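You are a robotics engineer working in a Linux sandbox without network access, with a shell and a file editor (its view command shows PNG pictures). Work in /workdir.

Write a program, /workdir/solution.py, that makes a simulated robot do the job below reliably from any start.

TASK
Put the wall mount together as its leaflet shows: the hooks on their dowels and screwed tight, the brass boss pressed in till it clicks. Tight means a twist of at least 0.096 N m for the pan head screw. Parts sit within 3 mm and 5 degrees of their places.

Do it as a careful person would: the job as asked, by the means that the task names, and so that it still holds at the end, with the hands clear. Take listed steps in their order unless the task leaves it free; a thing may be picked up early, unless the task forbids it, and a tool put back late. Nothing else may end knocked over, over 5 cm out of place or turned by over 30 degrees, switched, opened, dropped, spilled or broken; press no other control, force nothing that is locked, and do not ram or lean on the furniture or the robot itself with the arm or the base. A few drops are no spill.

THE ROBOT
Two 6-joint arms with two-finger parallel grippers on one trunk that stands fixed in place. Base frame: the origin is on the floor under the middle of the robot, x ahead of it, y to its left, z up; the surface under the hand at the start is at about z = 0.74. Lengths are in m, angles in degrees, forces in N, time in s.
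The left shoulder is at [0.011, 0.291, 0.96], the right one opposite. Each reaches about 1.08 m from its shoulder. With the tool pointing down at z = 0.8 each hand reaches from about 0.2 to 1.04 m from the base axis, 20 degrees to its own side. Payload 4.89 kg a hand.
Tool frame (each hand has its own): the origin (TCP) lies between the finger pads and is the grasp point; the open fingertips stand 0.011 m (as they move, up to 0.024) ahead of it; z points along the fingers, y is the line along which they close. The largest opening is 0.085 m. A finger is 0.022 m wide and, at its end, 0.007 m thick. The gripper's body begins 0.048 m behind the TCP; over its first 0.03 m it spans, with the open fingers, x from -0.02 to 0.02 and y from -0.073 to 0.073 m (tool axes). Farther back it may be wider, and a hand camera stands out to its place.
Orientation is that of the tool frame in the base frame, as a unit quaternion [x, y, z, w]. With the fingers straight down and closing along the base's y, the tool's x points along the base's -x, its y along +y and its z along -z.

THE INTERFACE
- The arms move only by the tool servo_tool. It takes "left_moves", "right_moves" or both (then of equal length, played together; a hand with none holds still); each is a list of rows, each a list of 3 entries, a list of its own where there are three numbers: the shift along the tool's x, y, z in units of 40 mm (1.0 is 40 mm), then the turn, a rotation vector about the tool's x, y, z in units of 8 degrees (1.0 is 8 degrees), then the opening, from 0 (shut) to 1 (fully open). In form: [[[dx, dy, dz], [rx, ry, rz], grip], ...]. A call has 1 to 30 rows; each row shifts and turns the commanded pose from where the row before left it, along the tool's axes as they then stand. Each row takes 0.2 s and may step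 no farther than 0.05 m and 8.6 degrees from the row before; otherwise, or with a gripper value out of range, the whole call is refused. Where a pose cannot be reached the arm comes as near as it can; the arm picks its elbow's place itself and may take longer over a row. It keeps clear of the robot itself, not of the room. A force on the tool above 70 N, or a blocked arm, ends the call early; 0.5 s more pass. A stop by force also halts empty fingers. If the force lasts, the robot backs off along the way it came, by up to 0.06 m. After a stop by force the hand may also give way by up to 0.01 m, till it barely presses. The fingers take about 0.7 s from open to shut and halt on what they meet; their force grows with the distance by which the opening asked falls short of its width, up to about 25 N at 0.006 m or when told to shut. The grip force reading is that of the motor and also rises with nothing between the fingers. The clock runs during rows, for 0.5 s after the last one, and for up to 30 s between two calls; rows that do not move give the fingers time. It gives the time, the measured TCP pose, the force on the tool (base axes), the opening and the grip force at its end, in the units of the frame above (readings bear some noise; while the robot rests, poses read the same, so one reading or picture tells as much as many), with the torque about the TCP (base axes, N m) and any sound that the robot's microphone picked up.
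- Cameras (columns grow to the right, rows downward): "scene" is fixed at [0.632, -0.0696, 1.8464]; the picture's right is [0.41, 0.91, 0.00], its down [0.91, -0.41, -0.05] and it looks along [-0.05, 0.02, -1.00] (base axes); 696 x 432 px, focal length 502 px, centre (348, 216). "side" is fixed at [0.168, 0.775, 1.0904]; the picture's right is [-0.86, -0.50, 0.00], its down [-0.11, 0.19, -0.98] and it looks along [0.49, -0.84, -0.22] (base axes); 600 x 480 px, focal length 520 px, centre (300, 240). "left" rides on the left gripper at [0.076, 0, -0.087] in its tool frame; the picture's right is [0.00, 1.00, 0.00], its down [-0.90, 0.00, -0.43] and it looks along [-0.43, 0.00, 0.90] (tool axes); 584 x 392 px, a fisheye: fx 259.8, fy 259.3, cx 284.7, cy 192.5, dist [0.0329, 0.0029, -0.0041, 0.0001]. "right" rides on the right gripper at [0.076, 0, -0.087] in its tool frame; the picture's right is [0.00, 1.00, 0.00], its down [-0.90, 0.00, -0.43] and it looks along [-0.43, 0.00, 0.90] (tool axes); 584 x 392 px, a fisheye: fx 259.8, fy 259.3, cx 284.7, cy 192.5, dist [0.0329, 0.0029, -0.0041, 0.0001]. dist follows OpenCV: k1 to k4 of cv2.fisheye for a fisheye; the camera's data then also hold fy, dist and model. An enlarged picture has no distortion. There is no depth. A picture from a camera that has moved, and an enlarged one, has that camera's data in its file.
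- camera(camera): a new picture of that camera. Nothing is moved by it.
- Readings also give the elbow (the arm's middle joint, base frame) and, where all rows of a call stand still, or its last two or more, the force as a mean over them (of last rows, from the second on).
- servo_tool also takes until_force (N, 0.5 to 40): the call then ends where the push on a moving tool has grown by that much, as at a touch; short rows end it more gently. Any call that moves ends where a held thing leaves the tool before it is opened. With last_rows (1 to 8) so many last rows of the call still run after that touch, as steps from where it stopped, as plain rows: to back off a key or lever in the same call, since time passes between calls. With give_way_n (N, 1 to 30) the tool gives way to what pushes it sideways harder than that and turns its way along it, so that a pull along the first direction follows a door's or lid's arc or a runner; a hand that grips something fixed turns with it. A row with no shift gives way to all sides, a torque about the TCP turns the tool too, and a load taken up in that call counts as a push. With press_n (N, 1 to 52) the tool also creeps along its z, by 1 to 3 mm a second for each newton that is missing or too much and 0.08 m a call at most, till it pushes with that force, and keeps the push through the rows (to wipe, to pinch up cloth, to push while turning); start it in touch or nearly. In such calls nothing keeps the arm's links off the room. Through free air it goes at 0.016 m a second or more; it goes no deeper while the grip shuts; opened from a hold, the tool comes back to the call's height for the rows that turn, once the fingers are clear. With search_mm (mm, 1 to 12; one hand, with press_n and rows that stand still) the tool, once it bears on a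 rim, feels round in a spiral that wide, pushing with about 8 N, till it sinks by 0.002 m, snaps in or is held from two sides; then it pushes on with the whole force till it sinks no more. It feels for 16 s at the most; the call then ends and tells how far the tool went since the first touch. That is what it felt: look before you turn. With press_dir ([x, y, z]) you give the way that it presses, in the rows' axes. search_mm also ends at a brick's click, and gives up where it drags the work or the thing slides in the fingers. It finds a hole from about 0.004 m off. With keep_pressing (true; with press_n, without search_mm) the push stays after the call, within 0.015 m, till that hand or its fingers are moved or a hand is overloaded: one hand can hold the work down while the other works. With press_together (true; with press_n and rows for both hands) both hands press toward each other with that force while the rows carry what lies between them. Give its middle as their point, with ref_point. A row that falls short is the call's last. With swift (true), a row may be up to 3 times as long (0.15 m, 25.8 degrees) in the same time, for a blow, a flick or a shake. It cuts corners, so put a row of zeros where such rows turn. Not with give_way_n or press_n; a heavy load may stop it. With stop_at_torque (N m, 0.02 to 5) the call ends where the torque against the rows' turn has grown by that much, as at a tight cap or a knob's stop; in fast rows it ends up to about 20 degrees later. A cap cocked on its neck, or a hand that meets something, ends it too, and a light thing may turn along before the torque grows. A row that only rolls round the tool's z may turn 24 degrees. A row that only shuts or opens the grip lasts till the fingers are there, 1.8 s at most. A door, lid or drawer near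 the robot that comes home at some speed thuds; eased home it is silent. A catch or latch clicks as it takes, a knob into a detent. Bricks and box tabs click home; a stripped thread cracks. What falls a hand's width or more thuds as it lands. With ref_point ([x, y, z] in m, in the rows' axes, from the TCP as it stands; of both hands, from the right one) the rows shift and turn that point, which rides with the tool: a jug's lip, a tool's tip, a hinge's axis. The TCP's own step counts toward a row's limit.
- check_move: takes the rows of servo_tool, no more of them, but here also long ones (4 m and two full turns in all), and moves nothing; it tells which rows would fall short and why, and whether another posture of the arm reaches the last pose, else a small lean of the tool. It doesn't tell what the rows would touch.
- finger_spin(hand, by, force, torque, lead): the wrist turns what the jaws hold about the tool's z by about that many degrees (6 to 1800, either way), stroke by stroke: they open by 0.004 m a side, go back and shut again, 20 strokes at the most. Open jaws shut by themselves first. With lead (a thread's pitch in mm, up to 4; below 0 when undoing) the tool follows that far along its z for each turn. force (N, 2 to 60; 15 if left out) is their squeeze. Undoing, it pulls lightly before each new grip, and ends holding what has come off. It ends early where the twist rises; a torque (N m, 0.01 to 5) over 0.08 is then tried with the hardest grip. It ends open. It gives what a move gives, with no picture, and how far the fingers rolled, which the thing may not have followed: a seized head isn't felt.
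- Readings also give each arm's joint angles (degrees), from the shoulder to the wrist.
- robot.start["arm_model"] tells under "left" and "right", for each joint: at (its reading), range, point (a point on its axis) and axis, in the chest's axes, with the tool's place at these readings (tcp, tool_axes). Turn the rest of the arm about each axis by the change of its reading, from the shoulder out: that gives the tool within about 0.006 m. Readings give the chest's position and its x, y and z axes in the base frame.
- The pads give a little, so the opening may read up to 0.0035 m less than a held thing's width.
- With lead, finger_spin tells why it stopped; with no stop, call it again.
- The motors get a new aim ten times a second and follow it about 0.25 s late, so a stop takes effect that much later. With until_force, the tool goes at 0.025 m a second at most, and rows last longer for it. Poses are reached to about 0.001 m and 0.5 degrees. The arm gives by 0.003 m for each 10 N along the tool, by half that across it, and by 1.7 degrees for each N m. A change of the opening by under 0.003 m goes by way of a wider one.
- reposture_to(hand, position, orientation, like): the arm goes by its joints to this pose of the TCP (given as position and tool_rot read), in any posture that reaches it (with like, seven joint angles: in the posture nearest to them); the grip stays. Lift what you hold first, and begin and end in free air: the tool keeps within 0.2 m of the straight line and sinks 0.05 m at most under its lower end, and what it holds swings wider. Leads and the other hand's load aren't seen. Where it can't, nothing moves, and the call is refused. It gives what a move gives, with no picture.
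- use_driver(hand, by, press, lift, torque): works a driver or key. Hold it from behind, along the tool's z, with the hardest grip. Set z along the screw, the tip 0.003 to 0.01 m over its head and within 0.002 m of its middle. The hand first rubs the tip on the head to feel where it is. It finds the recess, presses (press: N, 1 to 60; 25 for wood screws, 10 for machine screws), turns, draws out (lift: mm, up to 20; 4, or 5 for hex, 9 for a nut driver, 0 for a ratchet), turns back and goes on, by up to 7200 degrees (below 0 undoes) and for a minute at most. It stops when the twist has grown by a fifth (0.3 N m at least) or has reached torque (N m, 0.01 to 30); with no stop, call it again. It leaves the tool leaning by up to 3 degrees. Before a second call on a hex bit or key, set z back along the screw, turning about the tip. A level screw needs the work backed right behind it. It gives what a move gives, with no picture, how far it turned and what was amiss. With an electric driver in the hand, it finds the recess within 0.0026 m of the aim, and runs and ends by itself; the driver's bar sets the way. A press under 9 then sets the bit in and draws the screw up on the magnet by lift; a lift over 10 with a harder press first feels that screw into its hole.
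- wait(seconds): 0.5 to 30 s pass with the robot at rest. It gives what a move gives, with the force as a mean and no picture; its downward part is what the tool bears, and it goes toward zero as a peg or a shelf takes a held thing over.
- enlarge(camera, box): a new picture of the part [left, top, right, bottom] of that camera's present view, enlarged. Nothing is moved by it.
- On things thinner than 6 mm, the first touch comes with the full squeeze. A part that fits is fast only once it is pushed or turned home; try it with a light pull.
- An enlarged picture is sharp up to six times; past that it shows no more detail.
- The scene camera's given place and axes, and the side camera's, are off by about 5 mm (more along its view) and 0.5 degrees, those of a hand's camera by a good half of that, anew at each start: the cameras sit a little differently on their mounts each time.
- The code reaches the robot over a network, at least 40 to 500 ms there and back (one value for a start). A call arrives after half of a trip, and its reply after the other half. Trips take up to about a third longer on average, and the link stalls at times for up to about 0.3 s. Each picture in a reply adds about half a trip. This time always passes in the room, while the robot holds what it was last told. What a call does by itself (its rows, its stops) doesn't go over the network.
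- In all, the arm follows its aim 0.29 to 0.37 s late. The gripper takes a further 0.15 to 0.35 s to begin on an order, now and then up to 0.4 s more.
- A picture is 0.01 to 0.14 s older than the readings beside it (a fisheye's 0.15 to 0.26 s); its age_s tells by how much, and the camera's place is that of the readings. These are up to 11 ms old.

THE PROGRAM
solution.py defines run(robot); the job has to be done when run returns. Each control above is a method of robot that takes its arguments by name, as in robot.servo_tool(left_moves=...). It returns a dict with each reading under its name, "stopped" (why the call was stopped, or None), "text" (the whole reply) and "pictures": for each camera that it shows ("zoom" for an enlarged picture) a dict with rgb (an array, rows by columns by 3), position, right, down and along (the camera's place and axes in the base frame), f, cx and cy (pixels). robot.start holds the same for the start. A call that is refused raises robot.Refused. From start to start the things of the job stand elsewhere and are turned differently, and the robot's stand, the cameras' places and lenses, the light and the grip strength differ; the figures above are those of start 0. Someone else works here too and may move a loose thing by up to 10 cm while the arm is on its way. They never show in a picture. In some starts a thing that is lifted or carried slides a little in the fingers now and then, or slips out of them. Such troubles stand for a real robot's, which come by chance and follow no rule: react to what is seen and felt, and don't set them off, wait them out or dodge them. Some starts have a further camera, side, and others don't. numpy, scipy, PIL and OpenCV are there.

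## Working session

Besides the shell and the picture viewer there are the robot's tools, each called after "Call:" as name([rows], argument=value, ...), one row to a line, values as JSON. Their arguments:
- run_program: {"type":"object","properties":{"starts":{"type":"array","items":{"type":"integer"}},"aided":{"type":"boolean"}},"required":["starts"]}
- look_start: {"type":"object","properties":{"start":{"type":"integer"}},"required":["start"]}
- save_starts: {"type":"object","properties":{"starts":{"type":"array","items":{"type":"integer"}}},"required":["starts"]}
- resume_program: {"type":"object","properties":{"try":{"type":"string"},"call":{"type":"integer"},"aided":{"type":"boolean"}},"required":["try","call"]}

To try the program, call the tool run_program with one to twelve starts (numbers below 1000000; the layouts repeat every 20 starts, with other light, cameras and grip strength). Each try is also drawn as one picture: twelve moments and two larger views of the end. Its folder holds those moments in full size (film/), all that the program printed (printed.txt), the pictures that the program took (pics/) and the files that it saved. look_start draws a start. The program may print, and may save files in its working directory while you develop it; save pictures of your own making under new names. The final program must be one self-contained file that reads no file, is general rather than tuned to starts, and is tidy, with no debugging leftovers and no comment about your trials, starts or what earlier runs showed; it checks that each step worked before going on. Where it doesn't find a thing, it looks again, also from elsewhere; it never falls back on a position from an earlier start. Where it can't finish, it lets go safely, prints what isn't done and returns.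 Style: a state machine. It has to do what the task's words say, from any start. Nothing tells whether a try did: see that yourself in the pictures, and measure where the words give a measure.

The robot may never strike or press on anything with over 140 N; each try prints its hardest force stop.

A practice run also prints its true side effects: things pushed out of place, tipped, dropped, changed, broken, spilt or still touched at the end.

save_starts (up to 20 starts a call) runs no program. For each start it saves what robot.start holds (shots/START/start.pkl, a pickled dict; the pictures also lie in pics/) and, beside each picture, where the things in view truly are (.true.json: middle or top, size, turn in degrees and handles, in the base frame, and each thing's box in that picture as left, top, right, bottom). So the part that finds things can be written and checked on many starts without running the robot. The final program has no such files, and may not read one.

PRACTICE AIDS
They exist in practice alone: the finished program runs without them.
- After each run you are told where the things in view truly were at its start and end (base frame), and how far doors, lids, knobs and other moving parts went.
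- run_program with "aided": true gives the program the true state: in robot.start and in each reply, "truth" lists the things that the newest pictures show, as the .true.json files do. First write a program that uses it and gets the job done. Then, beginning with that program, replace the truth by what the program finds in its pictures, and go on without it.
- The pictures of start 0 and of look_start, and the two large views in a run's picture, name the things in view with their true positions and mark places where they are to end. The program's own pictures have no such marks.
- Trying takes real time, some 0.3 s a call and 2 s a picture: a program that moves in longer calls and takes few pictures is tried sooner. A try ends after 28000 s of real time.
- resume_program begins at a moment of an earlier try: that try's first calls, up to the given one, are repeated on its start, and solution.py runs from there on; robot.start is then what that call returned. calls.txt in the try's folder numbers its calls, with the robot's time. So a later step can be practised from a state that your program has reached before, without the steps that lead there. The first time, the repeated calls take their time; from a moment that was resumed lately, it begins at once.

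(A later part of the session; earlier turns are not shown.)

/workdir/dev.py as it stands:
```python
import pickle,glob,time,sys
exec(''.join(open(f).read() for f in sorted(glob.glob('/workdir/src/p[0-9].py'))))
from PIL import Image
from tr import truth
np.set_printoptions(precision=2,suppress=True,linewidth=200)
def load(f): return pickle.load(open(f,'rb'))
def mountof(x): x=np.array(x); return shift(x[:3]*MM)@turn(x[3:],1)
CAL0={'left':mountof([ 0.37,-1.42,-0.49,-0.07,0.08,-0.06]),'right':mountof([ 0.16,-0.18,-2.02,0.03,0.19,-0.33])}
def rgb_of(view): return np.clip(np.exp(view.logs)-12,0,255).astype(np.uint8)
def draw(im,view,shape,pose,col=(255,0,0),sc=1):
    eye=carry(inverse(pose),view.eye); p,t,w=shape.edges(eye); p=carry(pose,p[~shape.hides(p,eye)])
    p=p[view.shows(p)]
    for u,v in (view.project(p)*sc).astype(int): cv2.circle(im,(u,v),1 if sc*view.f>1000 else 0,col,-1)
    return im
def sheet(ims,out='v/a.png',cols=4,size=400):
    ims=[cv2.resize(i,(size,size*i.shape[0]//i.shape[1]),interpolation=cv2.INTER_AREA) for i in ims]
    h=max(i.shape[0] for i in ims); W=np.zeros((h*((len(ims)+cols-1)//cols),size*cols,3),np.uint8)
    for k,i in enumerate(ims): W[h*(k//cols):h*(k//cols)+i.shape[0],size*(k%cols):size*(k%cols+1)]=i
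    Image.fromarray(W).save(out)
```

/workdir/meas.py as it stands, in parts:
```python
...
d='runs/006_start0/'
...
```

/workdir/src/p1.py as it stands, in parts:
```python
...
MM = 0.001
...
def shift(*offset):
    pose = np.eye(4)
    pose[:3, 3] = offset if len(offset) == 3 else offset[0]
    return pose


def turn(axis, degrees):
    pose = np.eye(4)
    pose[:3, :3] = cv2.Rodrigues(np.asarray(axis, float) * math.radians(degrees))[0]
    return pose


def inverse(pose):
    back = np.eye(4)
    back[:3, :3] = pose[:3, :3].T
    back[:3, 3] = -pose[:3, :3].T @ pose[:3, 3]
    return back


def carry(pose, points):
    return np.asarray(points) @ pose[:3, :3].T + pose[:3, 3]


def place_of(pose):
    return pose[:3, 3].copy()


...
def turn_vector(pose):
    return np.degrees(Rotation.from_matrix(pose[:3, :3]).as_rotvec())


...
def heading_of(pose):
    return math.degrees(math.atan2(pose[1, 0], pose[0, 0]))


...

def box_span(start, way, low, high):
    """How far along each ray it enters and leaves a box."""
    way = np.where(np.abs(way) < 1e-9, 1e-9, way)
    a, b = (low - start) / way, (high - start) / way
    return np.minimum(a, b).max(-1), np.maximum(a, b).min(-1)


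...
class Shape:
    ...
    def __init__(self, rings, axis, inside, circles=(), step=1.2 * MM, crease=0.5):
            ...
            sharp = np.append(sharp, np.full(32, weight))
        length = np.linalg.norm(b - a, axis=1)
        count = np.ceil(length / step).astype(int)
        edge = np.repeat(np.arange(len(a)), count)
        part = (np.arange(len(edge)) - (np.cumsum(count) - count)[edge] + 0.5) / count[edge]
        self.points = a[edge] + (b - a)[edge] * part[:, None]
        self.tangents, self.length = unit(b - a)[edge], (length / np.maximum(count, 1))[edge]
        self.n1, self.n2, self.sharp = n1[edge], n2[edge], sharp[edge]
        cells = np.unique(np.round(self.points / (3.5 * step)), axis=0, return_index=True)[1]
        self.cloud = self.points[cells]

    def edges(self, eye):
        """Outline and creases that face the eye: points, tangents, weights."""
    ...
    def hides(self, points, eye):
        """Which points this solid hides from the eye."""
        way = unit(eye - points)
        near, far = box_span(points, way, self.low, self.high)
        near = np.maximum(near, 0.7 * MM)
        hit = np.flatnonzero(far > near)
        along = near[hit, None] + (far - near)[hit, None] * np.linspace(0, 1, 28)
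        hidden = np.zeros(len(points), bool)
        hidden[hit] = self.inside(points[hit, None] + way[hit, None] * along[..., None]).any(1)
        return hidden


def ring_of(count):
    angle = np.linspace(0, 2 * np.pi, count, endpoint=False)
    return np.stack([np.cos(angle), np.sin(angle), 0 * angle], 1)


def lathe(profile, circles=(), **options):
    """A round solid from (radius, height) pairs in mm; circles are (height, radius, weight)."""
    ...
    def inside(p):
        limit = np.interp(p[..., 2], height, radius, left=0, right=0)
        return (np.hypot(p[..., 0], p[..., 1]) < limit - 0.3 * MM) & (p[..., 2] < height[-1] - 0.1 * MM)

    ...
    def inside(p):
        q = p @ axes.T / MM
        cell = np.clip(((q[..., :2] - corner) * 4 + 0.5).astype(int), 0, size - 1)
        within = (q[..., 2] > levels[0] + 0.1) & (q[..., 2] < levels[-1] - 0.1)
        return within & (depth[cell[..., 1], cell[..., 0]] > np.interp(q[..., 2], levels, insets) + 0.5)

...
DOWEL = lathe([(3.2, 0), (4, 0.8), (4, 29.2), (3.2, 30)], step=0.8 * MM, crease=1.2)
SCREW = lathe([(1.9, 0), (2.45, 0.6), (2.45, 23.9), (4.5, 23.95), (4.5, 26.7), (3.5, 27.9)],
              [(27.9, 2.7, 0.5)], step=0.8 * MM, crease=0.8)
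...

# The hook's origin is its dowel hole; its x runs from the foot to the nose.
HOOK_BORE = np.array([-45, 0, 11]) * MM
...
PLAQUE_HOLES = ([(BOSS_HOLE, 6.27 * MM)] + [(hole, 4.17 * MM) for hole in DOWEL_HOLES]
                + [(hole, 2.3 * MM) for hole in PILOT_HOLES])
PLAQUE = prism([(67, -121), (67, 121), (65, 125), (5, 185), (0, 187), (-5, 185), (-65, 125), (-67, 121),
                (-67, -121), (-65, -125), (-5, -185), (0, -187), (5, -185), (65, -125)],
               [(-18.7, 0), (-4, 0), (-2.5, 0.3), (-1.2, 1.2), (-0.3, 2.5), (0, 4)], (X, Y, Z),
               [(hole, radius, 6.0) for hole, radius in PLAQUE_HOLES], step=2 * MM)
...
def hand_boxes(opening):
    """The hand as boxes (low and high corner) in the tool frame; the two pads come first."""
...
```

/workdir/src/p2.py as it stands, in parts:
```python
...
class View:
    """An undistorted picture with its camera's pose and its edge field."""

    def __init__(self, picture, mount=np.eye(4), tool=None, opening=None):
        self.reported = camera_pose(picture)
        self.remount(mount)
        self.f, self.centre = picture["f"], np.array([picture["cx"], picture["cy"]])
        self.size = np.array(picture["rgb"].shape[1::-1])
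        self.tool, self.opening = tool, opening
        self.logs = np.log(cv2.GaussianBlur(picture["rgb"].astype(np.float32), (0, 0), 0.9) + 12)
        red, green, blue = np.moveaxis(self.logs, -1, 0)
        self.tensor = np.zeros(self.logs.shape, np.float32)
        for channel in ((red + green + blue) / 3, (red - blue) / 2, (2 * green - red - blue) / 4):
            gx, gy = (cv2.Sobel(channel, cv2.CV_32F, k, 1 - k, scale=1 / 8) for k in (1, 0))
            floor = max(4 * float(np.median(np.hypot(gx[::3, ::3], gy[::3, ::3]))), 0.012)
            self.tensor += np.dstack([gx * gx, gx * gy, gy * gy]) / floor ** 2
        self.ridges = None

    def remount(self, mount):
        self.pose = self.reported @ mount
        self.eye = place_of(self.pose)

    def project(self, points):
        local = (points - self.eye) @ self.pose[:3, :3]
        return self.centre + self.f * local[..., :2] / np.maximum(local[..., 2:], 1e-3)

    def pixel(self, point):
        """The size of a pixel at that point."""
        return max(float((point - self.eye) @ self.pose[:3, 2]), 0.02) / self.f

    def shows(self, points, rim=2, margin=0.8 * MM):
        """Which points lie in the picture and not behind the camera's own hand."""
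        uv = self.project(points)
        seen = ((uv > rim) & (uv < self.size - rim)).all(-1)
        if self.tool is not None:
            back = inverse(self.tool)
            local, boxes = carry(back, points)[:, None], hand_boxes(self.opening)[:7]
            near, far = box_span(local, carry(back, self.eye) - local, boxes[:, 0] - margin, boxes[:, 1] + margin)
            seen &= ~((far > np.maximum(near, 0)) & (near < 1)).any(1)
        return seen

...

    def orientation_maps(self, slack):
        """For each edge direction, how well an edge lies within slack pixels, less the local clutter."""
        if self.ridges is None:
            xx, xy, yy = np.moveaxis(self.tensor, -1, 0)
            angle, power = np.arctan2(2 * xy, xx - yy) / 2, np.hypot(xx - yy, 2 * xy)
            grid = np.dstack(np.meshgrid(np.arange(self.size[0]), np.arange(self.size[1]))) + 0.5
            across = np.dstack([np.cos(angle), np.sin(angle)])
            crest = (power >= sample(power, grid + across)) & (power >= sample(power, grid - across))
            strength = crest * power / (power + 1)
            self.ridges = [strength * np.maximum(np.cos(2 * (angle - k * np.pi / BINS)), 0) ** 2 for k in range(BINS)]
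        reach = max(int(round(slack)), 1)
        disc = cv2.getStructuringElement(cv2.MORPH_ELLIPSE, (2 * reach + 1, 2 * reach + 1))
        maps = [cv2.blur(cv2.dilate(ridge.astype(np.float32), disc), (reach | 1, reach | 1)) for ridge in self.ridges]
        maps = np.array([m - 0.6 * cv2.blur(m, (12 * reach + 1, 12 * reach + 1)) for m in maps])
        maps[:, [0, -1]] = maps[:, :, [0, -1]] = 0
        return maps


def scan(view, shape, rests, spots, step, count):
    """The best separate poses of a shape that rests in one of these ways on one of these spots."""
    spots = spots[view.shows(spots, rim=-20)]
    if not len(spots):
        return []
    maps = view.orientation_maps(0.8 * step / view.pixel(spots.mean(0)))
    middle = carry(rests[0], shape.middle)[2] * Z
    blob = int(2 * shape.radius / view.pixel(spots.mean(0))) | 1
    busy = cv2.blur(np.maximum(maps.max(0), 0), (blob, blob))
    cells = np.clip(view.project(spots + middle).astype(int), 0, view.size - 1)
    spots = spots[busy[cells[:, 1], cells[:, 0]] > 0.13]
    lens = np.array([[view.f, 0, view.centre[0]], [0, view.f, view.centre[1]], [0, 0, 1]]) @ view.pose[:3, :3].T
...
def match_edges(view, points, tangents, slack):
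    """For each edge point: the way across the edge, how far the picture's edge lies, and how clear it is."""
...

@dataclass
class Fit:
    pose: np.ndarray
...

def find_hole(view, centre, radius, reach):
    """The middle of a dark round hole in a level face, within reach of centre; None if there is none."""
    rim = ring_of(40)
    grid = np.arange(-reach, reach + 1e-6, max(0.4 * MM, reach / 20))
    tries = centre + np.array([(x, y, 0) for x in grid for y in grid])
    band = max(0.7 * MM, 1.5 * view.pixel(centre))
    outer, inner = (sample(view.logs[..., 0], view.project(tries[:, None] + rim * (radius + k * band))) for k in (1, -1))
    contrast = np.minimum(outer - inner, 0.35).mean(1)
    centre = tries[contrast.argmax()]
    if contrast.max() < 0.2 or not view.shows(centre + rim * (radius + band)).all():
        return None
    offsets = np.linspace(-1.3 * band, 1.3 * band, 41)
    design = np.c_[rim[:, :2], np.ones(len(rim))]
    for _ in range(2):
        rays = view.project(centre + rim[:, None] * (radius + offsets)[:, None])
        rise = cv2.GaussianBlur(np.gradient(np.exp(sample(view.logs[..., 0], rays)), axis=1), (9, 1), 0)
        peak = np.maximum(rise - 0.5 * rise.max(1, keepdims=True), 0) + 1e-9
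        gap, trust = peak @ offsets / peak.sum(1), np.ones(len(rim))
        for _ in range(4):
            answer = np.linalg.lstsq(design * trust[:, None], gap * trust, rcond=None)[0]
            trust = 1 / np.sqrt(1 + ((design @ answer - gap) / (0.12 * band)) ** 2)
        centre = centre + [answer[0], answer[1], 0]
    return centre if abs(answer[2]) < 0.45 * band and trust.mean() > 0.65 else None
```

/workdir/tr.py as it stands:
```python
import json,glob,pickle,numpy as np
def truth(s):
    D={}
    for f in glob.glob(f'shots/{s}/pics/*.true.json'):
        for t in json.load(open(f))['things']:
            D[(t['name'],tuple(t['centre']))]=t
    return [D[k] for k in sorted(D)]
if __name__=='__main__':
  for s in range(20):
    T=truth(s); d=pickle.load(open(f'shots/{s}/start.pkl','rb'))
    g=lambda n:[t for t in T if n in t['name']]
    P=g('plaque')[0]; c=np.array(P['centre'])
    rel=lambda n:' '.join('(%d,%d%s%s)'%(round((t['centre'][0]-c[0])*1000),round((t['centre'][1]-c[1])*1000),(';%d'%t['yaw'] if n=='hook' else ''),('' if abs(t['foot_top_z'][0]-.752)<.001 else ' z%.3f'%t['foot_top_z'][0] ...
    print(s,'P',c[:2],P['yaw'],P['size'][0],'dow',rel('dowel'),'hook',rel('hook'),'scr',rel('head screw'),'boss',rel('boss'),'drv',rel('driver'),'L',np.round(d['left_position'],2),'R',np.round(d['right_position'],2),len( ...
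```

View /workdir/v/a.png

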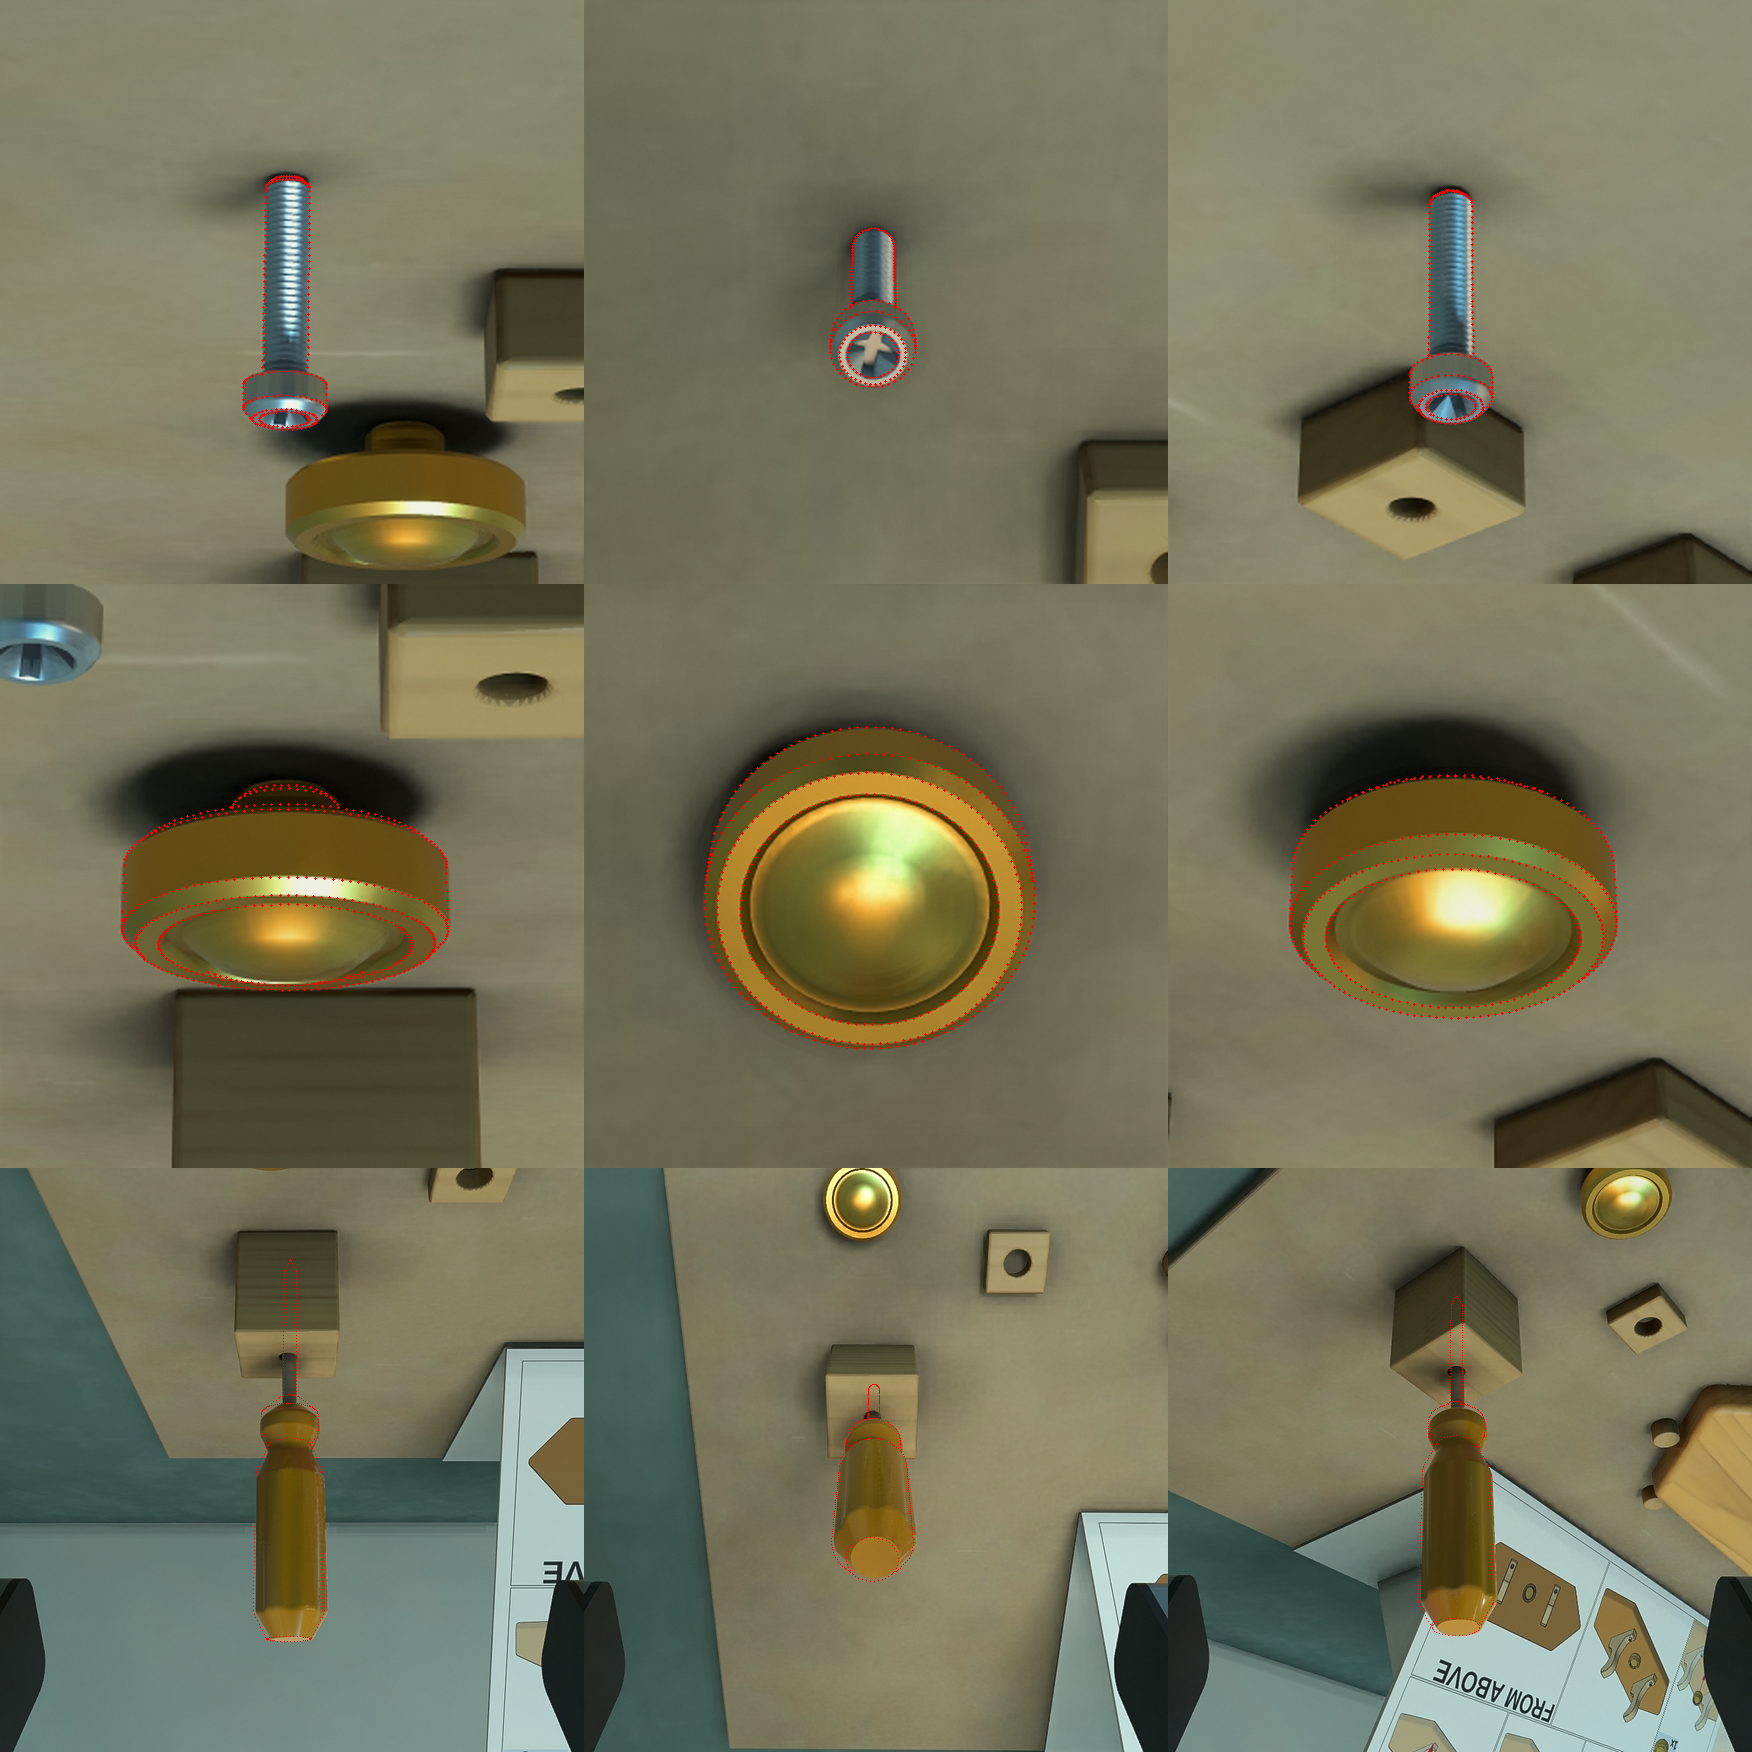

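```bash
cd /workdir; python3 - <<'E'
s=open('src/p2.py').read()
a=s.index('@dataclass\nclass Fit'); b=s.index('def find_hole')
new='''def visible_edges(view, shape, pose, floor=None, others=()):
    """The edge points of a shape that the view shows, their tangents and weights, and their share of all."""
    eye = carry(inverse(pose), view.eye)
    points, tangents, weight = shape.edges(eye)
    keep = ~shape.hides(points, eye)
    points, tangents, weight = carry(pose, points[keep]), tangents[keep] @ pose[:3, :3].T, weight[keep]
    if floor is not None:
        weight = weight * (points[:, 2] > floor)
    keep = view.shows(points) & (weight > 0) & ~hidden(points, view.eye, others)
    return points[keep], tangents[keep], weight[keep], weight[keep].sum() / max(weight.sum(), 1e-9)


@dataclass
class Fit:
    pose: np.ndarray
    score: float
    seen: float


def fit(views, shape, pose, freedom, slack, frame=None, floor=None, others=(), start=None):
    """Pull a shape onto the edges in one or more views.

    freedom gives the likely error of the pose (mm along, degrees about the axes of frame; 0 holds it).
    Edges under the height floor or behind the other (shape, pose) pairs are left out.
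    """
    frame = shift(place_of(pose)) if frame is None else frame
    spread = np.array(freedom, float) * np.repeat([MM, math.pi / 180], 3)
    finest = [max(1.3 * view.pixel(carry(pose, shape.middle)), 0.25 * MM) for view in views]
    ratio = max(slack / min(finest), 1)
    state = np.zeros(6)
    if start is not None:
        change = inverse(frame) @ start @ inverse(pose) @ frame
        state = np.r_[place_of(change), np.radians(turn_vector(change))] * (spread > 0)
    for stage in [*np.geomspace(ratio, 1, 2 + int(2 * math.log2(ratio))) * min(finest), 0, 0]:
        moved = frame @ shift(state[:3]) @ turn(state[3:], 180 / math.pi)
        current = moved @ inverse(frame) @ pose
        stiffness, pull = np.eye(6), -np.divide(state, spread, out=np.zeros(6), where=spread > 0)
        agreement = seen = 1e-9
        for view, least in zip(views, finest):
            points, tangents, weight, share = visible_edges(view, shape, current, floor, others)
            if len(points) < 8:
                continue
            width = max(stage, least)
            across, gap, rating = match_edges(view, points, tangents, width)
            lever = np.cross(points - place_of(moved), across)
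            slope = np.hstack([across @ frame[:3, :3], lever @ frame[:3, :3]]) * spread
            trust = weight * rating / (4 * MM) / (0.5 * width) ** 2
            stiffness, pull = stiffness + slope.T * trust @ slope, pull + slope.T @ (trust * gap)
            agreement, seen = agreement + share * (weight @ rating) / weight.sum(), seen + share
        if seen < 1e-6:
            return Fit(current, 0.0, 0.0)
        state = state + np.linalg.solve(stiffness, pull) * spread
    return Fit(current, agreement / seen, seen / len(views))


'''
s=s[:a]+new+s[b:]
open('src/p2.py','w').write(s)
s=open('src/p1.py').read()
s=s.replace('''def ring_of(count):''','''def hidden(points, eye, things):
    """Which points the (shape, pose) pairs hide from the eye."""
    covered = np.zeros(len(points), bool)
    for shape, pose in things:
        back = inverse(pose)
        covered |= shape.hides(carry(back, points), carry(back, eye))
    return covered


def ring_of(count):''')
s=s.replace('''        hidden = np.zeros(len(points), bool)
        hidden[hit] = self.inside(points[hit, None] + way[hit, None] * along[..., None]).any(1)
        return hidden''','''        covered = np.zeros(len(points), bool)
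        covered[hit] = self.inside(points[hit, None] + way[hit, None] * along[..., None]).any(1)
        return covered''')
open('src/p1.py','w').write(s)
E
cat > t5.py <<'E'
from dev import *
def opt(names,P,make,p,free,steps,floor=None):
    V=[View(load(f'runs/{n}.pkl'),CAL0['right']) for n in names]
    p=np.array(p,float)
    def ev(p,P):
        try: f=fit(V,make(p),P,free,.3*MM,floor=floor)
        except Exception as e: print(e); return None
        return f
    f=fit(V,make(p),P,free,2*MM,floor=floor); f=ev(p,f.pose)
    for st in steps:
        for it in range(2):
            for k in range(len(p)):
                for sg in (1,-1):
                    q=p.copy(); q[k]+=sg*st; g=ev(q,f.pose)
                    if g and g.score>f.score+.001: p,f=q,g; break
        print(st,p,round(f.score,3),(place_of(f.pose)-place_of(P))*1e3,turn_vector(f.pose),flush=True)
    return [draw(load(f'runs/{n}.pkl')['rgb'].copy(),v,make(p),f.pose) for n,v in zip(names,V)]
ims=[]
if sys.argv[1]=='b':
  ims+=opt(['006_start0/b%d'%k for k in range(3)],shift(.684,-.385,.752),lambda p:lathe([(5.3,0),(6,.7),(6,p[0]),(p[1],p[0]+.05),(p[2],p[3]),(p[2],p[4]),(p[5],p[6]),(12,p[6]+.05),(7,p[6]+1.3),(.5,p[6]+2)],[(p[6]+.1,p[7],.5)],crease=1.),[8,17,18,9,16.3,16.5,17.8,14],[2,2,0,0,0,0],[.4,.2,.1])
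  ims+=opt(['006_start0/s%d'%k for k in range(3)],shift(.591,-.401,.752),lambda p:lathe([(p[0],0),(p[1],p[2]),(p[1],p[3]),(p[4],p[3]+.05),(p[4],p[5]),(p[6],p[7])],[(p[7],p[8],.5)],step=.8*MM,crease=.8),[1.9,2.45,.6,23.9,4.5,26.7,3.5,27.9,2.7],[2,2,0,0,0,0],[.2,.1])
else:
  ims+=opt(['006_start0/d%d'%k for k in range(3)],shift(.778,-.379,.752),lambda p:lathe([(.4,0),(p[0],6),(p[0],p[1]),(p[2],p[1]+.1),(p[3],p[4]),(p[3],p[5]),(p[6],p[7]),(p[8],p[9]),(p[8],p[10]),(p[11],170)],step=1.6*MM),[2.75,74,7,11.5,79,85,8.5,93,13.8,105,159,8],[2,2,0,1,1,0],[1.6,.8,.4,.2],floor=.802)
sheet(ims,size=584,cols=3,out='v/%s.png'%sys.argv[1])
E
python3 t5.py b & python3 t5.py d; wait
```

```text
0.4 [ 8.  16.6 18.   9.  16.3 16.5 17.8 14. ] 0.795 [-0.73 -0.2   0.  ] [0. 0. 0.]
1.6 [  2.75  75.6    7.    11.5   79.    86.6    8.5   94.6   13.8  105.   159.     8.  ] 0.775 [-0.56 -0.76  0.  ] [-0.6  -0.01  0.  ]
0.2 [ 8.  16.6 18.   9.  16.1 16.5 17.6 14. ] 0.837 [-0.63 -0.18  0.  ] [0. 0. 0.]
0.8 [  2.75  75.6    7.    12.3   80.6   85.8    8.5   94.6   13.8  105.8  158.2    8.  ] 0.799 [-0.71 -0.85  0.  ] [-0.63  0.04  0.  ]
0.1 [ 8.  16.6 18.   9.  16.1 16.5 17.6 14. ] 0.837 [-0.63 -0.18  0.  ] [0. 0. 0.]
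0.4 [  2.75  75.6    7.    12.3   80.6   85.8    8.5   94.6   13.8  105.4  158.2    8.  ] 0.801 [-0.7  -0.84  0.  ] [-0.63  0.04  0.  ]
0.2 [ 2.3   2.45  0.6  23.9   4.3  27.1   3.7  28.1   2.9 ] 0.674 [-0.61 -0.31  0.  ] [0. 0. 0.]
0.1 [ 2.2   2.35  0.6  23.9   4.4  27.1   3.7  28.1   2.9 ] 0.69 [-0.63 -0.33  0.  ] [0. 0. 0.]
0.2 [  2.75  75.6    7.    12.1   80.4   85.8    8.7   94.6   13.8  105.4  158.4    8.  ] 0.81 [-0.78 -0.86  0.  ] [-0.64  0.06  0.  ]
```

```bash
cd /workdir; python3 -c "
from PIL import Image
a=Image.open('v/b.png'); b=Image.open('v/d.png'); c=Image.new('RGB',(a.width,a.height+b.height)); c.paste(a,(0,0)); c.paste(b,(0,a.height)); c.save('v/a.png')"
```

```text
(no output)
```

View /workdir/v/a.png

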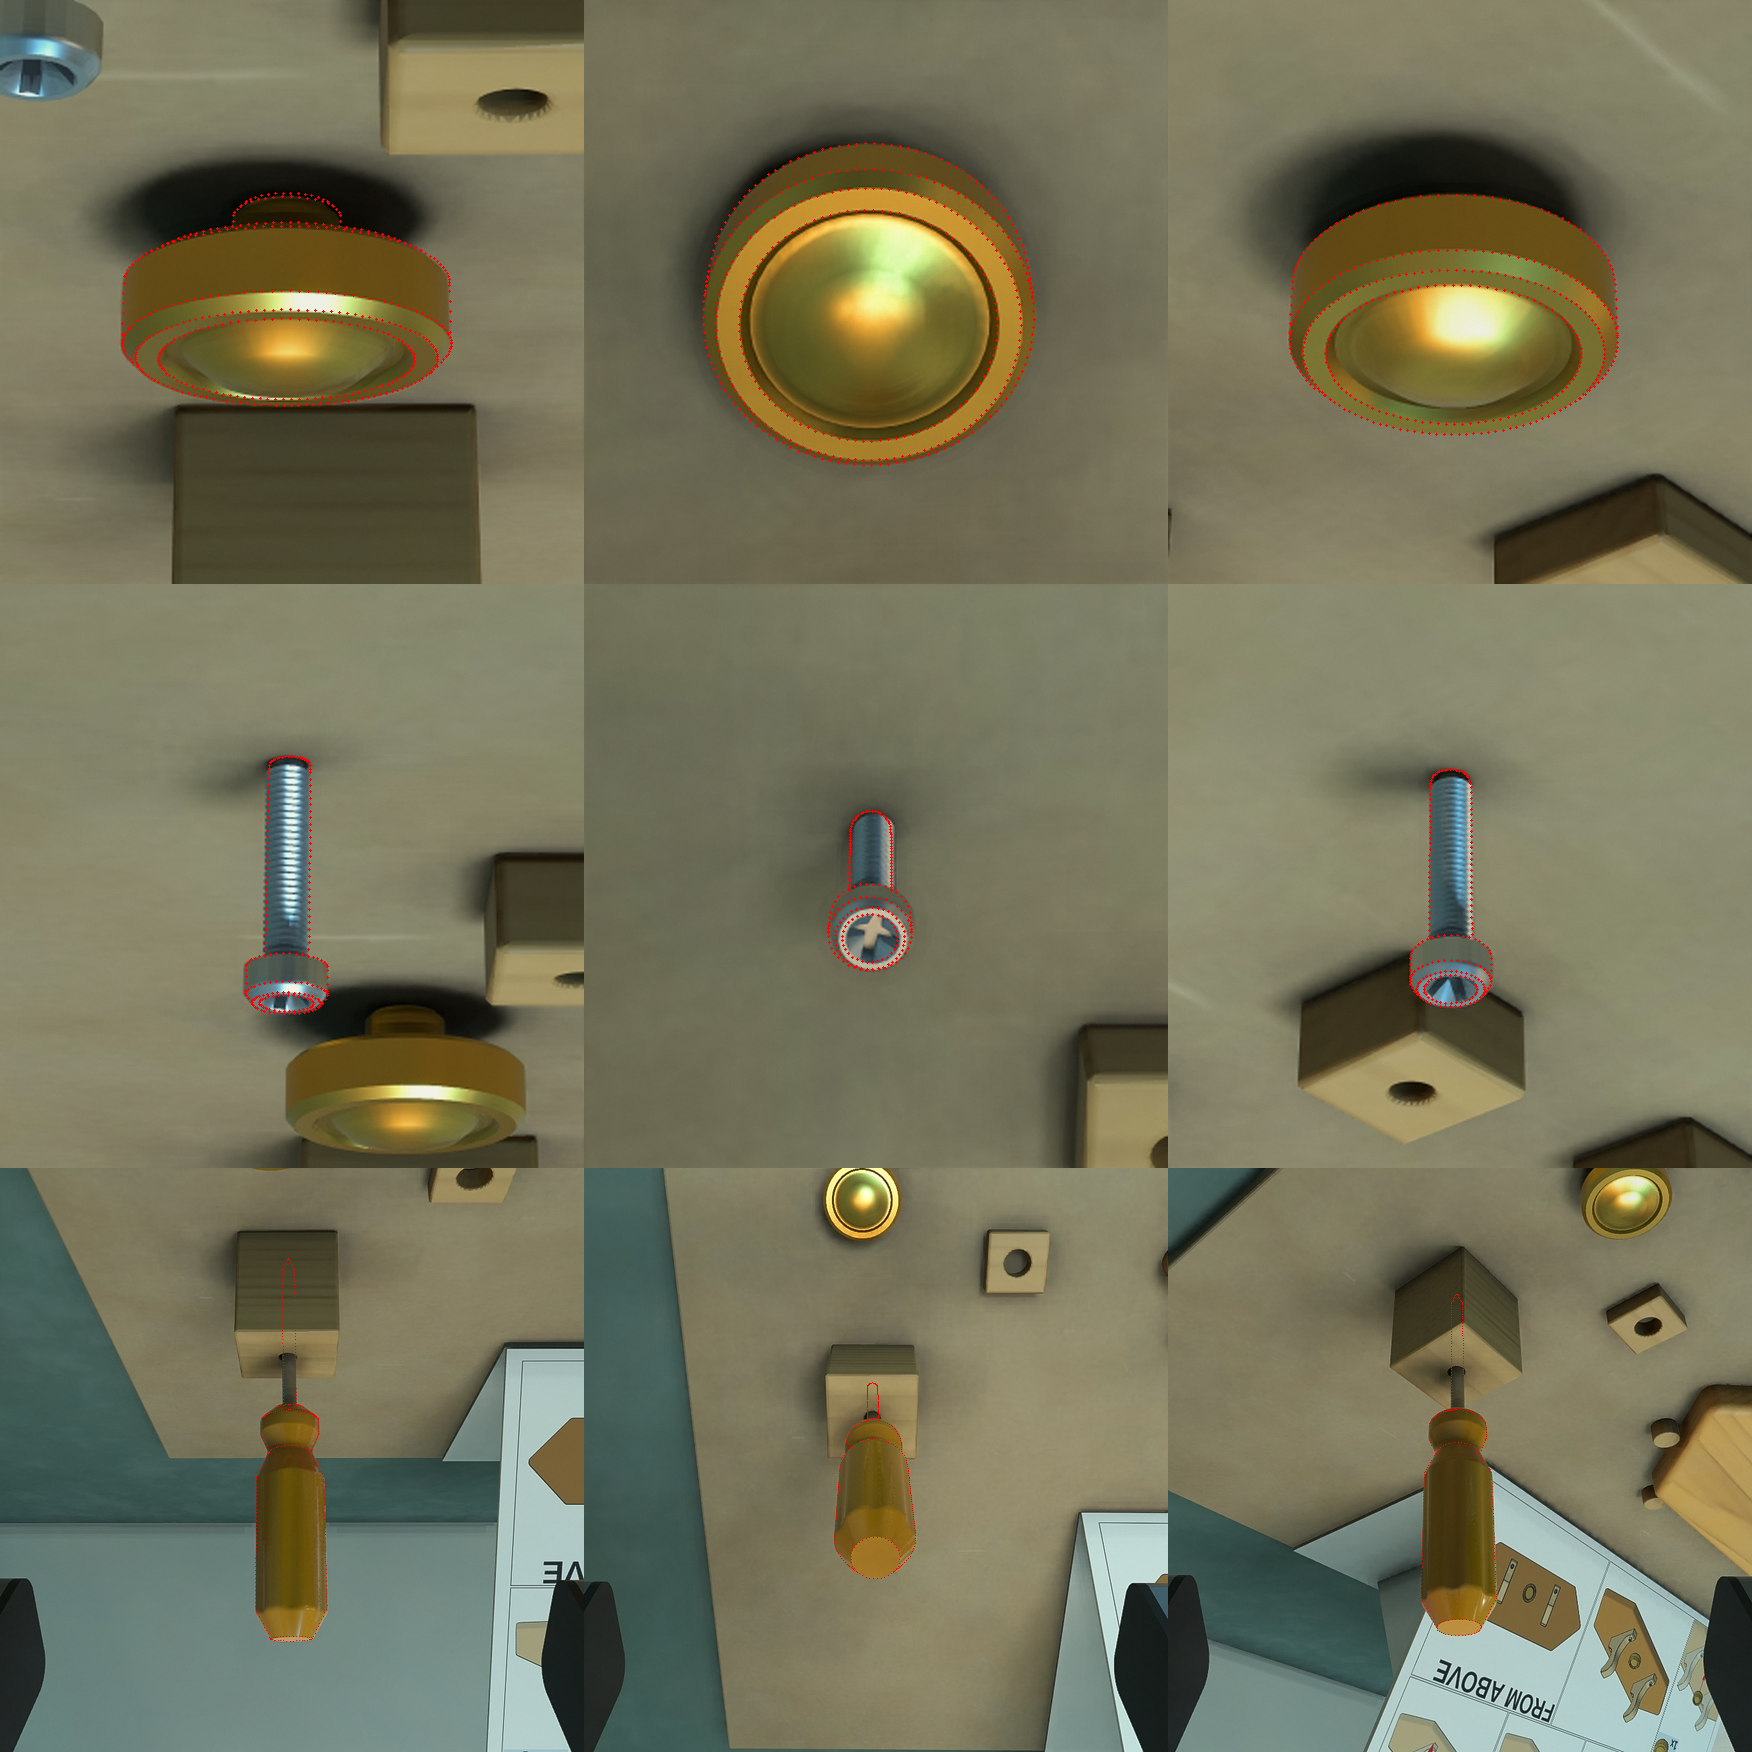

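```bash
cd /workdir; python3 - <<'E'
s=open('src/p1.py').read()
a=s.index('SCREW = lathe'); b=s.index("# The hook's origin")
s=s[:a]+'''SCREW = lathe([(1.9, 0), (2.45, 0.6), (2.45, 24), (4.45, 24.05), (4.45, 27), (3.65, 28)],
              [(28, 2.85, 0.5)], step=0.8 * MM, crease=0.8)
BOSS = lathe([(5.2, 0), (5.9, 0.7), (5.9, 8), (16.6, 8.05), (18, 9), (18, 16.1), (16.5, 17.6), (12, 17.65),
              (7, 18.9), (0.5, 19.6)], [(17.7, 14, 0.5)], crease=1.0)
DRIVER = lathe([(0.4, 0), (2.75, 6), (2.75, 75.6), (7, 75.7), (12.1, 80.4), (12.1, 85.8), (8.7, 94.6),
                (13.8, 105.4), (13.8, 158.4), (8, 170)], step=1.6 * MM)

'''+s[b:]
s=s.replace('''        cells = np.unique(np.round(self.points / (3.5 * step)), axis=0, return_index=True)[1]
        self.cloud = self.points[cells]
''','''        filling = lattice(self.low, self.high, 3.5 * step)
        filling = filling[inside(filling) & ~inside(filling + 3.5 * step * Z)]
        filling[:, 2] = np.minimum(filling[:, 2] + 3.5 * step, self.high[2])
        cells = np.unique(np.round(self.points / (3.5 * step)), axis=0, return_index=True)[1]
        self.cloud = np.vstack([self.points[cells], filling])
''')
s=s.replace('''def box_span(''','''def lattice(low, high, step):
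    axes = [np.arange(a, b + step / 2, step) for a, b in zip(low, high)]
    return np.stack(np.meshgrid(*axes), -1).reshape(-1, len(axes))


def box_span(''')
open('src/p1.py','w').write(s)

s=open('src/p2.py').read()
s=s.replace("def __init__(self, picture, mount=np.eye(4), tool=None, opening=None):","def __init__(self, picture, mount=np.eye(4), hands=()):")
s=s.replace("        self.tool, self.opening = tool, opening\n","        self.hands = hands\n")
s=s.replace('''        """Which points lie in the picture and not behind the camera's own hand."""''','''        """Which points lie in the picture and not behind a hand."""''')
s=s.replace('''        if self.tool is not None:
            back = inverse(self.tool)
            local, boxes = carry(back, points)[:, None], hand_boxes(self.opening)[:7]
''','''        for tool, boxes in self.hands:
            back = inverse(tool)
            local = carry(back, points)[:, None]
''')
s=s.replace('''    def orientation_maps(''','''    def discount(self, points, reach):
        """Wipe out the edges within reach of these points, since something known accounts for them."""
        keep = np.ones(self.size[::-1], np.uint8)
        points = points[self.shows(points)]
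        for point, (u, v) in zip(points, self.project(points).astype(int)):
            cv2.circle(keep, (u, v), int(reach / self.pixel(point) + 1.5), 0, -1)
        self.tensor, self.ridges = self.tensor * keep[..., None], None

    def orientation_maps(''')
s=s.replace('''@dataclass
class Fit:''','''def support(uv, weight, rating):
    """How clear the edges are in the weaker half of an outline's sectors."""
    around = uv - weight @ uv / weight.sum()
    order = np.argsort(np.arctan2(around[:, 1], around[:, 0]))
    sector = (np.cumsum(weight[order]) / weight.sum() * 5.999).astype(int)
    means = np.bincount(sector, (weight * rating)[order], 6) / (np.bincount(sector, weight[order], 6) + 1e-12)
    return np.sort(means)[:3].mean()


@dataclass
class Fit:''')
s=s.replace("agreement, seen = agreement + share * (weight @ rating) / weight.sum(), seen + share","agreement, seen = agreement + share * support(view.project(points), weight, rating), seen + share")
s=s.replace('''    spots = spots[view.shows(spots, rim=-20)]
''','''    spots = spots[(np.abs(view.project(spots) - view.size / 2) < view.size / 2 + 20).all(1)]
''')
open('src/p2.py','w').write(s)
E
cat > t6.py <<'E'
from dev import *
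obs=[]
for a,h in enumerate(('left','right')):
  for k in range(6):
    v=View(load(f'runs/006_start0/c_{h}{k}.pkl')); t=time.time()
    f=fit([v],PLAQUE,shift(.718,-.045,.7705),[8,8,0,0,0,2],7*MM); n=0
    for hole,r in PLAQUE_HOLES:
        c=find_hole(v,carry(f.pose,hole),r,2.5*MM)
        if c is not None: obs.append((a,v,hole,v.project(c))); n+=1
    print(h,k,round(f.score,2),n,(place_of(f.pose))*1e3,(v.eye-place_of(f.pose))*1e3,round(v.pixel(place_of(f.pose))*1e3,2),round(time.time()-t,2))
def res(x,pri=True):
    P=shift(.713+x[12]*MM,-.05+x[13]*MM,.7705+x[14]*MM)@turn(Z,x[15]); out=[]
    for a,v,hole,uv in obs:
        v.remount(mountof(x[6*a:6*a+6])); p=carry(P,hole); out+=list((v.project(p)-uv)*v.pixel(p)/(.1*MM))
    return np.r_[out,x[:12]/np.tile([3,3,4,.3,.3,.3],2),x[14]/3] if pri else np.array(out)*.1
s=least_squares(res,np.zeros(16),loss='soft_l1'); print(s.x); r=res(s.x,False); print(r.std(),abs(r).max())
for hole,_ in PLAQUE_HOLES: print(hole*1e3,r.reshape(-1,2)[[np.allclose(o[2],hole) for o in obs]].std())
P=shift(.713+s.x[12]*MM,-.05+s.x[13]*MM,.7705+s.x[14]*MM)@turn(Z,s.x[15])
for v in {o[1]:0 for o in obs}:
    f=fit([v],PLAQUE,P,[2,2,0,0,0,1],2*MM); print((place_of(f.pose)-place_of(P))*1e3,round(heading_of(f.pose)-s.x[15],3),round(f.score,2),[((find_hole(v,carry(P,h),r,2*MM)-carry(P,h))[:2]*1e3).round(2).tolist() for h,r in PLAQUE_HOLES if find_hole(v,carry(P,h),r,2*MM) is not None])
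E
python3 t6.py
```

```text
left 0 0.7 5 [714.55 -50.58 770.5 ] [-87.35   1.08 169.6 ] 0.39 0.14
left 1 0.58 5 [714.49 -49.34 770.5 ] [-38.49 -72.16 173.  ] 0.39 0.15
left 2 0.59 5 [713.28 -51.37 770.5 ] [-41.08  71.17 171.7 ] 0.39 0.14
left 3 0.12 0 [714.08 -42.67 770.5 ] [-147.88   -7.03  121.8 ] 0.39 0.1
left 4 0.73 5 [714.52 -50.85 770.5 ] [-86.62 -75.35 163.2 ] 0.38 0.13
left 5 0.64 5 [714.87 -50.61 770.5 ] [-89.57  76.01 164.  ] 0.38 0.14
right 0 0.48 5 [712.32 -51.19 770.5 ] [-84.62  -0.01 170.2 ] 0.39 0.14
right 1 0.63 4 [713.27 -49.95 770.5 ] [-39.47 -71.15 172.9 ] 0.39 0.15
right 2 0.61 5 [712.08 -50.97 770.5 ] [-39.48  71.57 170.7 ] 0.39 0.15
right 3 0.15 0 [713.44 -43.71 770.5 ] [-147.94   -6.49  121.2 ] 0.39 0.1
right 4 0.68 5 [712.74 -50.77 770.5 ] [-86.74 -74.93 161.8 ] 0.38 0.13
right 5 0.65 5 [713.14 -51.33 770.5 ] [-86.84  77.63 164.9 ] 0.38 0.12
[ 0.59 -1.61 -0.75 -0.1   0.   -0.01  0.36  0.97 -1.68  0.31  0.17  0.03 -0.13 -0.06 -0.03 -0.15]
0.23125850766950745 0.6481804497765138
[-12.2   0.    0. ] 0.226306760739827
[ 4.8 72.   0. ] 0.23895042923090237
[  4.8 -72.    0. ] 0.25014294697764183
[-40.2  72.    0. ] 0.2048923913081404
[-40.2 -72.    0. ] 0.22827657618548475
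[0.28 0.07 0.  ] 0.016 0.69 [[-0.03, 0.1], [-0.03, 0.06], [-0.05, 0.09], [-0.05, 0.04], [-0.02, 0.08]]
[ 0.44 -0.2   0.  ] -0.151 0.54 [[0.16, -0.18], [0.24, -0.07], [0.09, -0.18], [0.25, -0.15], [0.09, -0.11]]
[0.26 0.19 0.  ] 0.08 0.57 [[0.07, 0.29], [0.09, 0.13], [0.07, 0.19], [0.01, 0.21], [0.08, 0.1]]
[ 0.41 -0.16  0.  ] -0.071 0.71 [[0.05, -0.12], [0.03, -0.19], [0.14, -0.12], [0.04, -0.08], [0.1, -0.11]]
[0.4  0.09 0.  ] 0.235 0.63 [[0.08, 0.08], [0.07, -0.02], [0.14, -0.02], [0.06, 0.04], [0.14, 0.04]]
[-0.32 -0.13  0.  ] -0.205 0.63 [[-0.44, -0.11], [-0.4, -0.42], [-0.67, 0.39], [-0.14, -0.3], [-0.25, 0.28]]
[-0.23  0.43  0.  ] -0.025 0.61 [[-0.44, 0.47], [-0.48, 0.48], [-0.3, 0.33], [-0.55, 0.33]]
[ 0.23 -0.22  0.  ] -0.017 0.55 [[-0.05, -0.34], [0.07, -0.21], [-0.12, -0.25], [-0.19, -0.16], [-0.04, -0.12]]
[0.4  0.15 0.  ] -0.064 0.62 [[0.12, 0.18], [0.17, 0.65], [0.15, 0.05], [0.05, 0.83], [0.2, -0.08]]
[-0.12 -0.11  0.  ] -0.183 0.78 [[-0.37, -0.12], [0.01, -0.16], [-0.69, 0.06], [-0.19, 0.04], [-0.59, -0.06]]
```

```bash
cd /workdir; cat cal2.py; python3 cal2.py; cat holes.py; head -c 1500 runs/006_start0/calls.txt
```

```text
from holes import *
import glob
d=sorted(glob.glob('runs/*'))[-1]+'/'
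log=pickle.load(open(d+'log.pkl','rb'))
H=np.array([[-12.2,0,0],[4.8,72,0],[4.8,-72,0],[-40.2,72,0],[-40.2,-72,0]])/1e3+[.713,-.05,.7705]; RAD=[.00625,.00415,.00415,.0023,.0023]
for k,(t,L) in enumerate(log):
    c=pickle.load(open(d+f'c{k}.pkl','rb'))
    res=[hole(c,H[i],RAD[i]) for i in range(5)]
    Rc=Rot.from_matrix(np.stack([c['right'],c['down'],c['along']],1))
    M=(Rc*Rot.from_rotvec(np.radians([-.16,.3,-.25]))).as_matrix()
    def f(x):
        cc=dict(c,position=c['position']+x/1e3,right=M[:,0],down=M[:,1],along=M[:,2])
        return np.concatenate([project(cc,H[i])[0]-res[i][0] for i in range(1,5) if res[i] is not None])
    s=least_squares(f,np.zeros(3))
    o=np.array([.7,-.05,.85])
    print('%-14s'%t,'tool',(L['left_position']-o)*1e3,'cam',(c['position']-o-[-.076,0,.087])*1e3,'seen-cam',s.x,'rot',np.degrees((Rc*Rot.from_euler('xyz',[-25.5,0,90],degrees=True).inv()*DOWN.inv()).as_rotvec()),round(s.cost,2))
from base import *
from scipy.optimize import least_squares
from scipy.ndimage import map_coordinates, gaussian_filter
np.set_printoptions(precision=2,suppress=True,linewidth=200)
def ray(c,uv):
    uv=np.atleast_2d(uv)
    return c['along']+np.outer((uv[:,0]-c['cx'])/c['f'],c['right'])+np.outer((uv[:,1]-c['cy'])/c['f'],c['down'])
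def onplane(c,uv,z):
    r=ray(c,uv); return c['position']+r*((z-c['position'][2])/r[:,2])[:,None]
def hole(c,P,rad):
    g=np.log(c['rgb'].astype(float)[...,0]+10)
    a=np.linspace(0,2*np.pi,48,endpoint=False); U=np.stack([np.cos(a),np.sin(a),0*a],1)
    S=lambda Q:map_coordinates(g,(project(c,Q.reshape(-1,3))-.5).T[::-1],order=1,cval=np.nan).reshape(Q.shape[:-1])
    o=np.arange(-.008,.0081,.0004); O=np.stack(np.meshgrid(o,o,[0]),-1).reshape(-1,1,3)
    sc=np.minimum(S(P+O+U*(rad+.0008))-S(P+O+U*(rad-.0008)),.4).mean(1)
    if not np.nanmax(np.nan_to_num(sc))>.2: return None
    P=P+O[np.nanargmax(sc),0]
    for it in range(2):
        t=np.arange(-.001,.00101,.00005)
        v=np.exp(S(P+U[:,None]*(rad+t)[None,:,None])); gr=gaussian_filter(v,(0,2),order=(0,1),mode='nearest')
        if np.isnan(gr).any(): return None
        w=np.maximum(gr-.5*gr.max(1,keepdims=True),0); rr=rad+(w*t).sum(1)/w.sum(1)
        f=least_squares(lambda x:(x[0]*U[:,0]+x[1]*U[:,1]+x[2]-rr*1e3),[0,0,rad*1e3],loss='soft_l1',f_scale=.05)
        P=P+[f.x[0]/1e3,f.x[1]/1e3,0]; rad=f.x[2]/1e3
    return project(c,P)[0],rad
1 1.9 s servo_tool
2 3.7 s servo_tool
3 4.8 s servo_tool
4 5.8 s servo_tool
5 5.8 s enlarge
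6 7.3 s servo_tool
7 8.7 s servo_tool
8 9.8 s servo_tool
9 10.8 s servo_tool
10 10.8 s enlarge
11 12.3 s servo_tool
12 13.8 s servo_tool
13 14.8 s servo_tool
14 15.8 s servo_tool
15 15.9 s enlarge
16 17.3 s servo_tool
17 19.9 s servo_tool
18 20.7 s servo_tool
19 21.8 s servo_tool
20 21.9 s enlarge
21 23.2 s servo_tool
22 27.2 s servo_tool
23 28.3 s servo_tool
24 29.3 s servo_tool
25 29.3 s enlarge
26 30.7 s servo_tool
27 33.3 s servo_tool
28 35.6 s servo_tool
29 36.6 s servo_tool
30 36.7 s enlarge
31 39.4 s servo_tool
32 40.4 s servo_tool
33 40.4 s enlarge
34 44.5 s servo_tool
35 45.5 s servo_tool
36 45.6 s enlarge
37 48.4 s servo_tool
38 49.4 s servo_tool
39 49.5 s enlarge
40 51.5 s servo_tool
41 52.5 s servo_tool
42 52.6 s enlarge
43 55.0 s servo_tool
44 56.0 s servo_tool
45 56.1 s enlarge
46 58.9 s servo_tool
47 62.5 s servo_tool
48 64.4 s servo_tool
49 64.5 s enlarge
50 67.1 s servo_tool
51 68.2 s servo_tool
52 68.3 s enlarge
53 72.4 s servo_tool
54 73.4 s servo_tool
55 73.5 s enlarge
56 76.2 s servo_tool
57 77.2 s servo_tool
58 77.3 s enlarge
59 79.3 s servo_tool
60 80.3 s servo_tool
61 80.3 s enlarge
62 83.5 s servo_tool
63 85.4 s servo_tool
64 85.5 s enlarge
65 88.2 s servo_tool
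66 90.3 s servo_tool
67 91.3 s servo_tool
68 91.4 s enlarge
69 93.6 s servo_tool
70 94.6 s servo_tool
71 94.7 s enlarge
72 97.2 s servo_tool
73 98.2 s servo_tool
74 98.3 s enlarge
75 101.0 s servo_tool
7Traceback (most recent call last):
  File "/workdir/cal2.py", line 4, in <module>
    log=pickle.load(open(d+'log.pkl','rb'))
                    ~~~~^^^^^^^^^^^^^^^^^^
FileNotFoundError: [Errno 2] No such file or directory: 'runs/009_start7/log.pkl'
```

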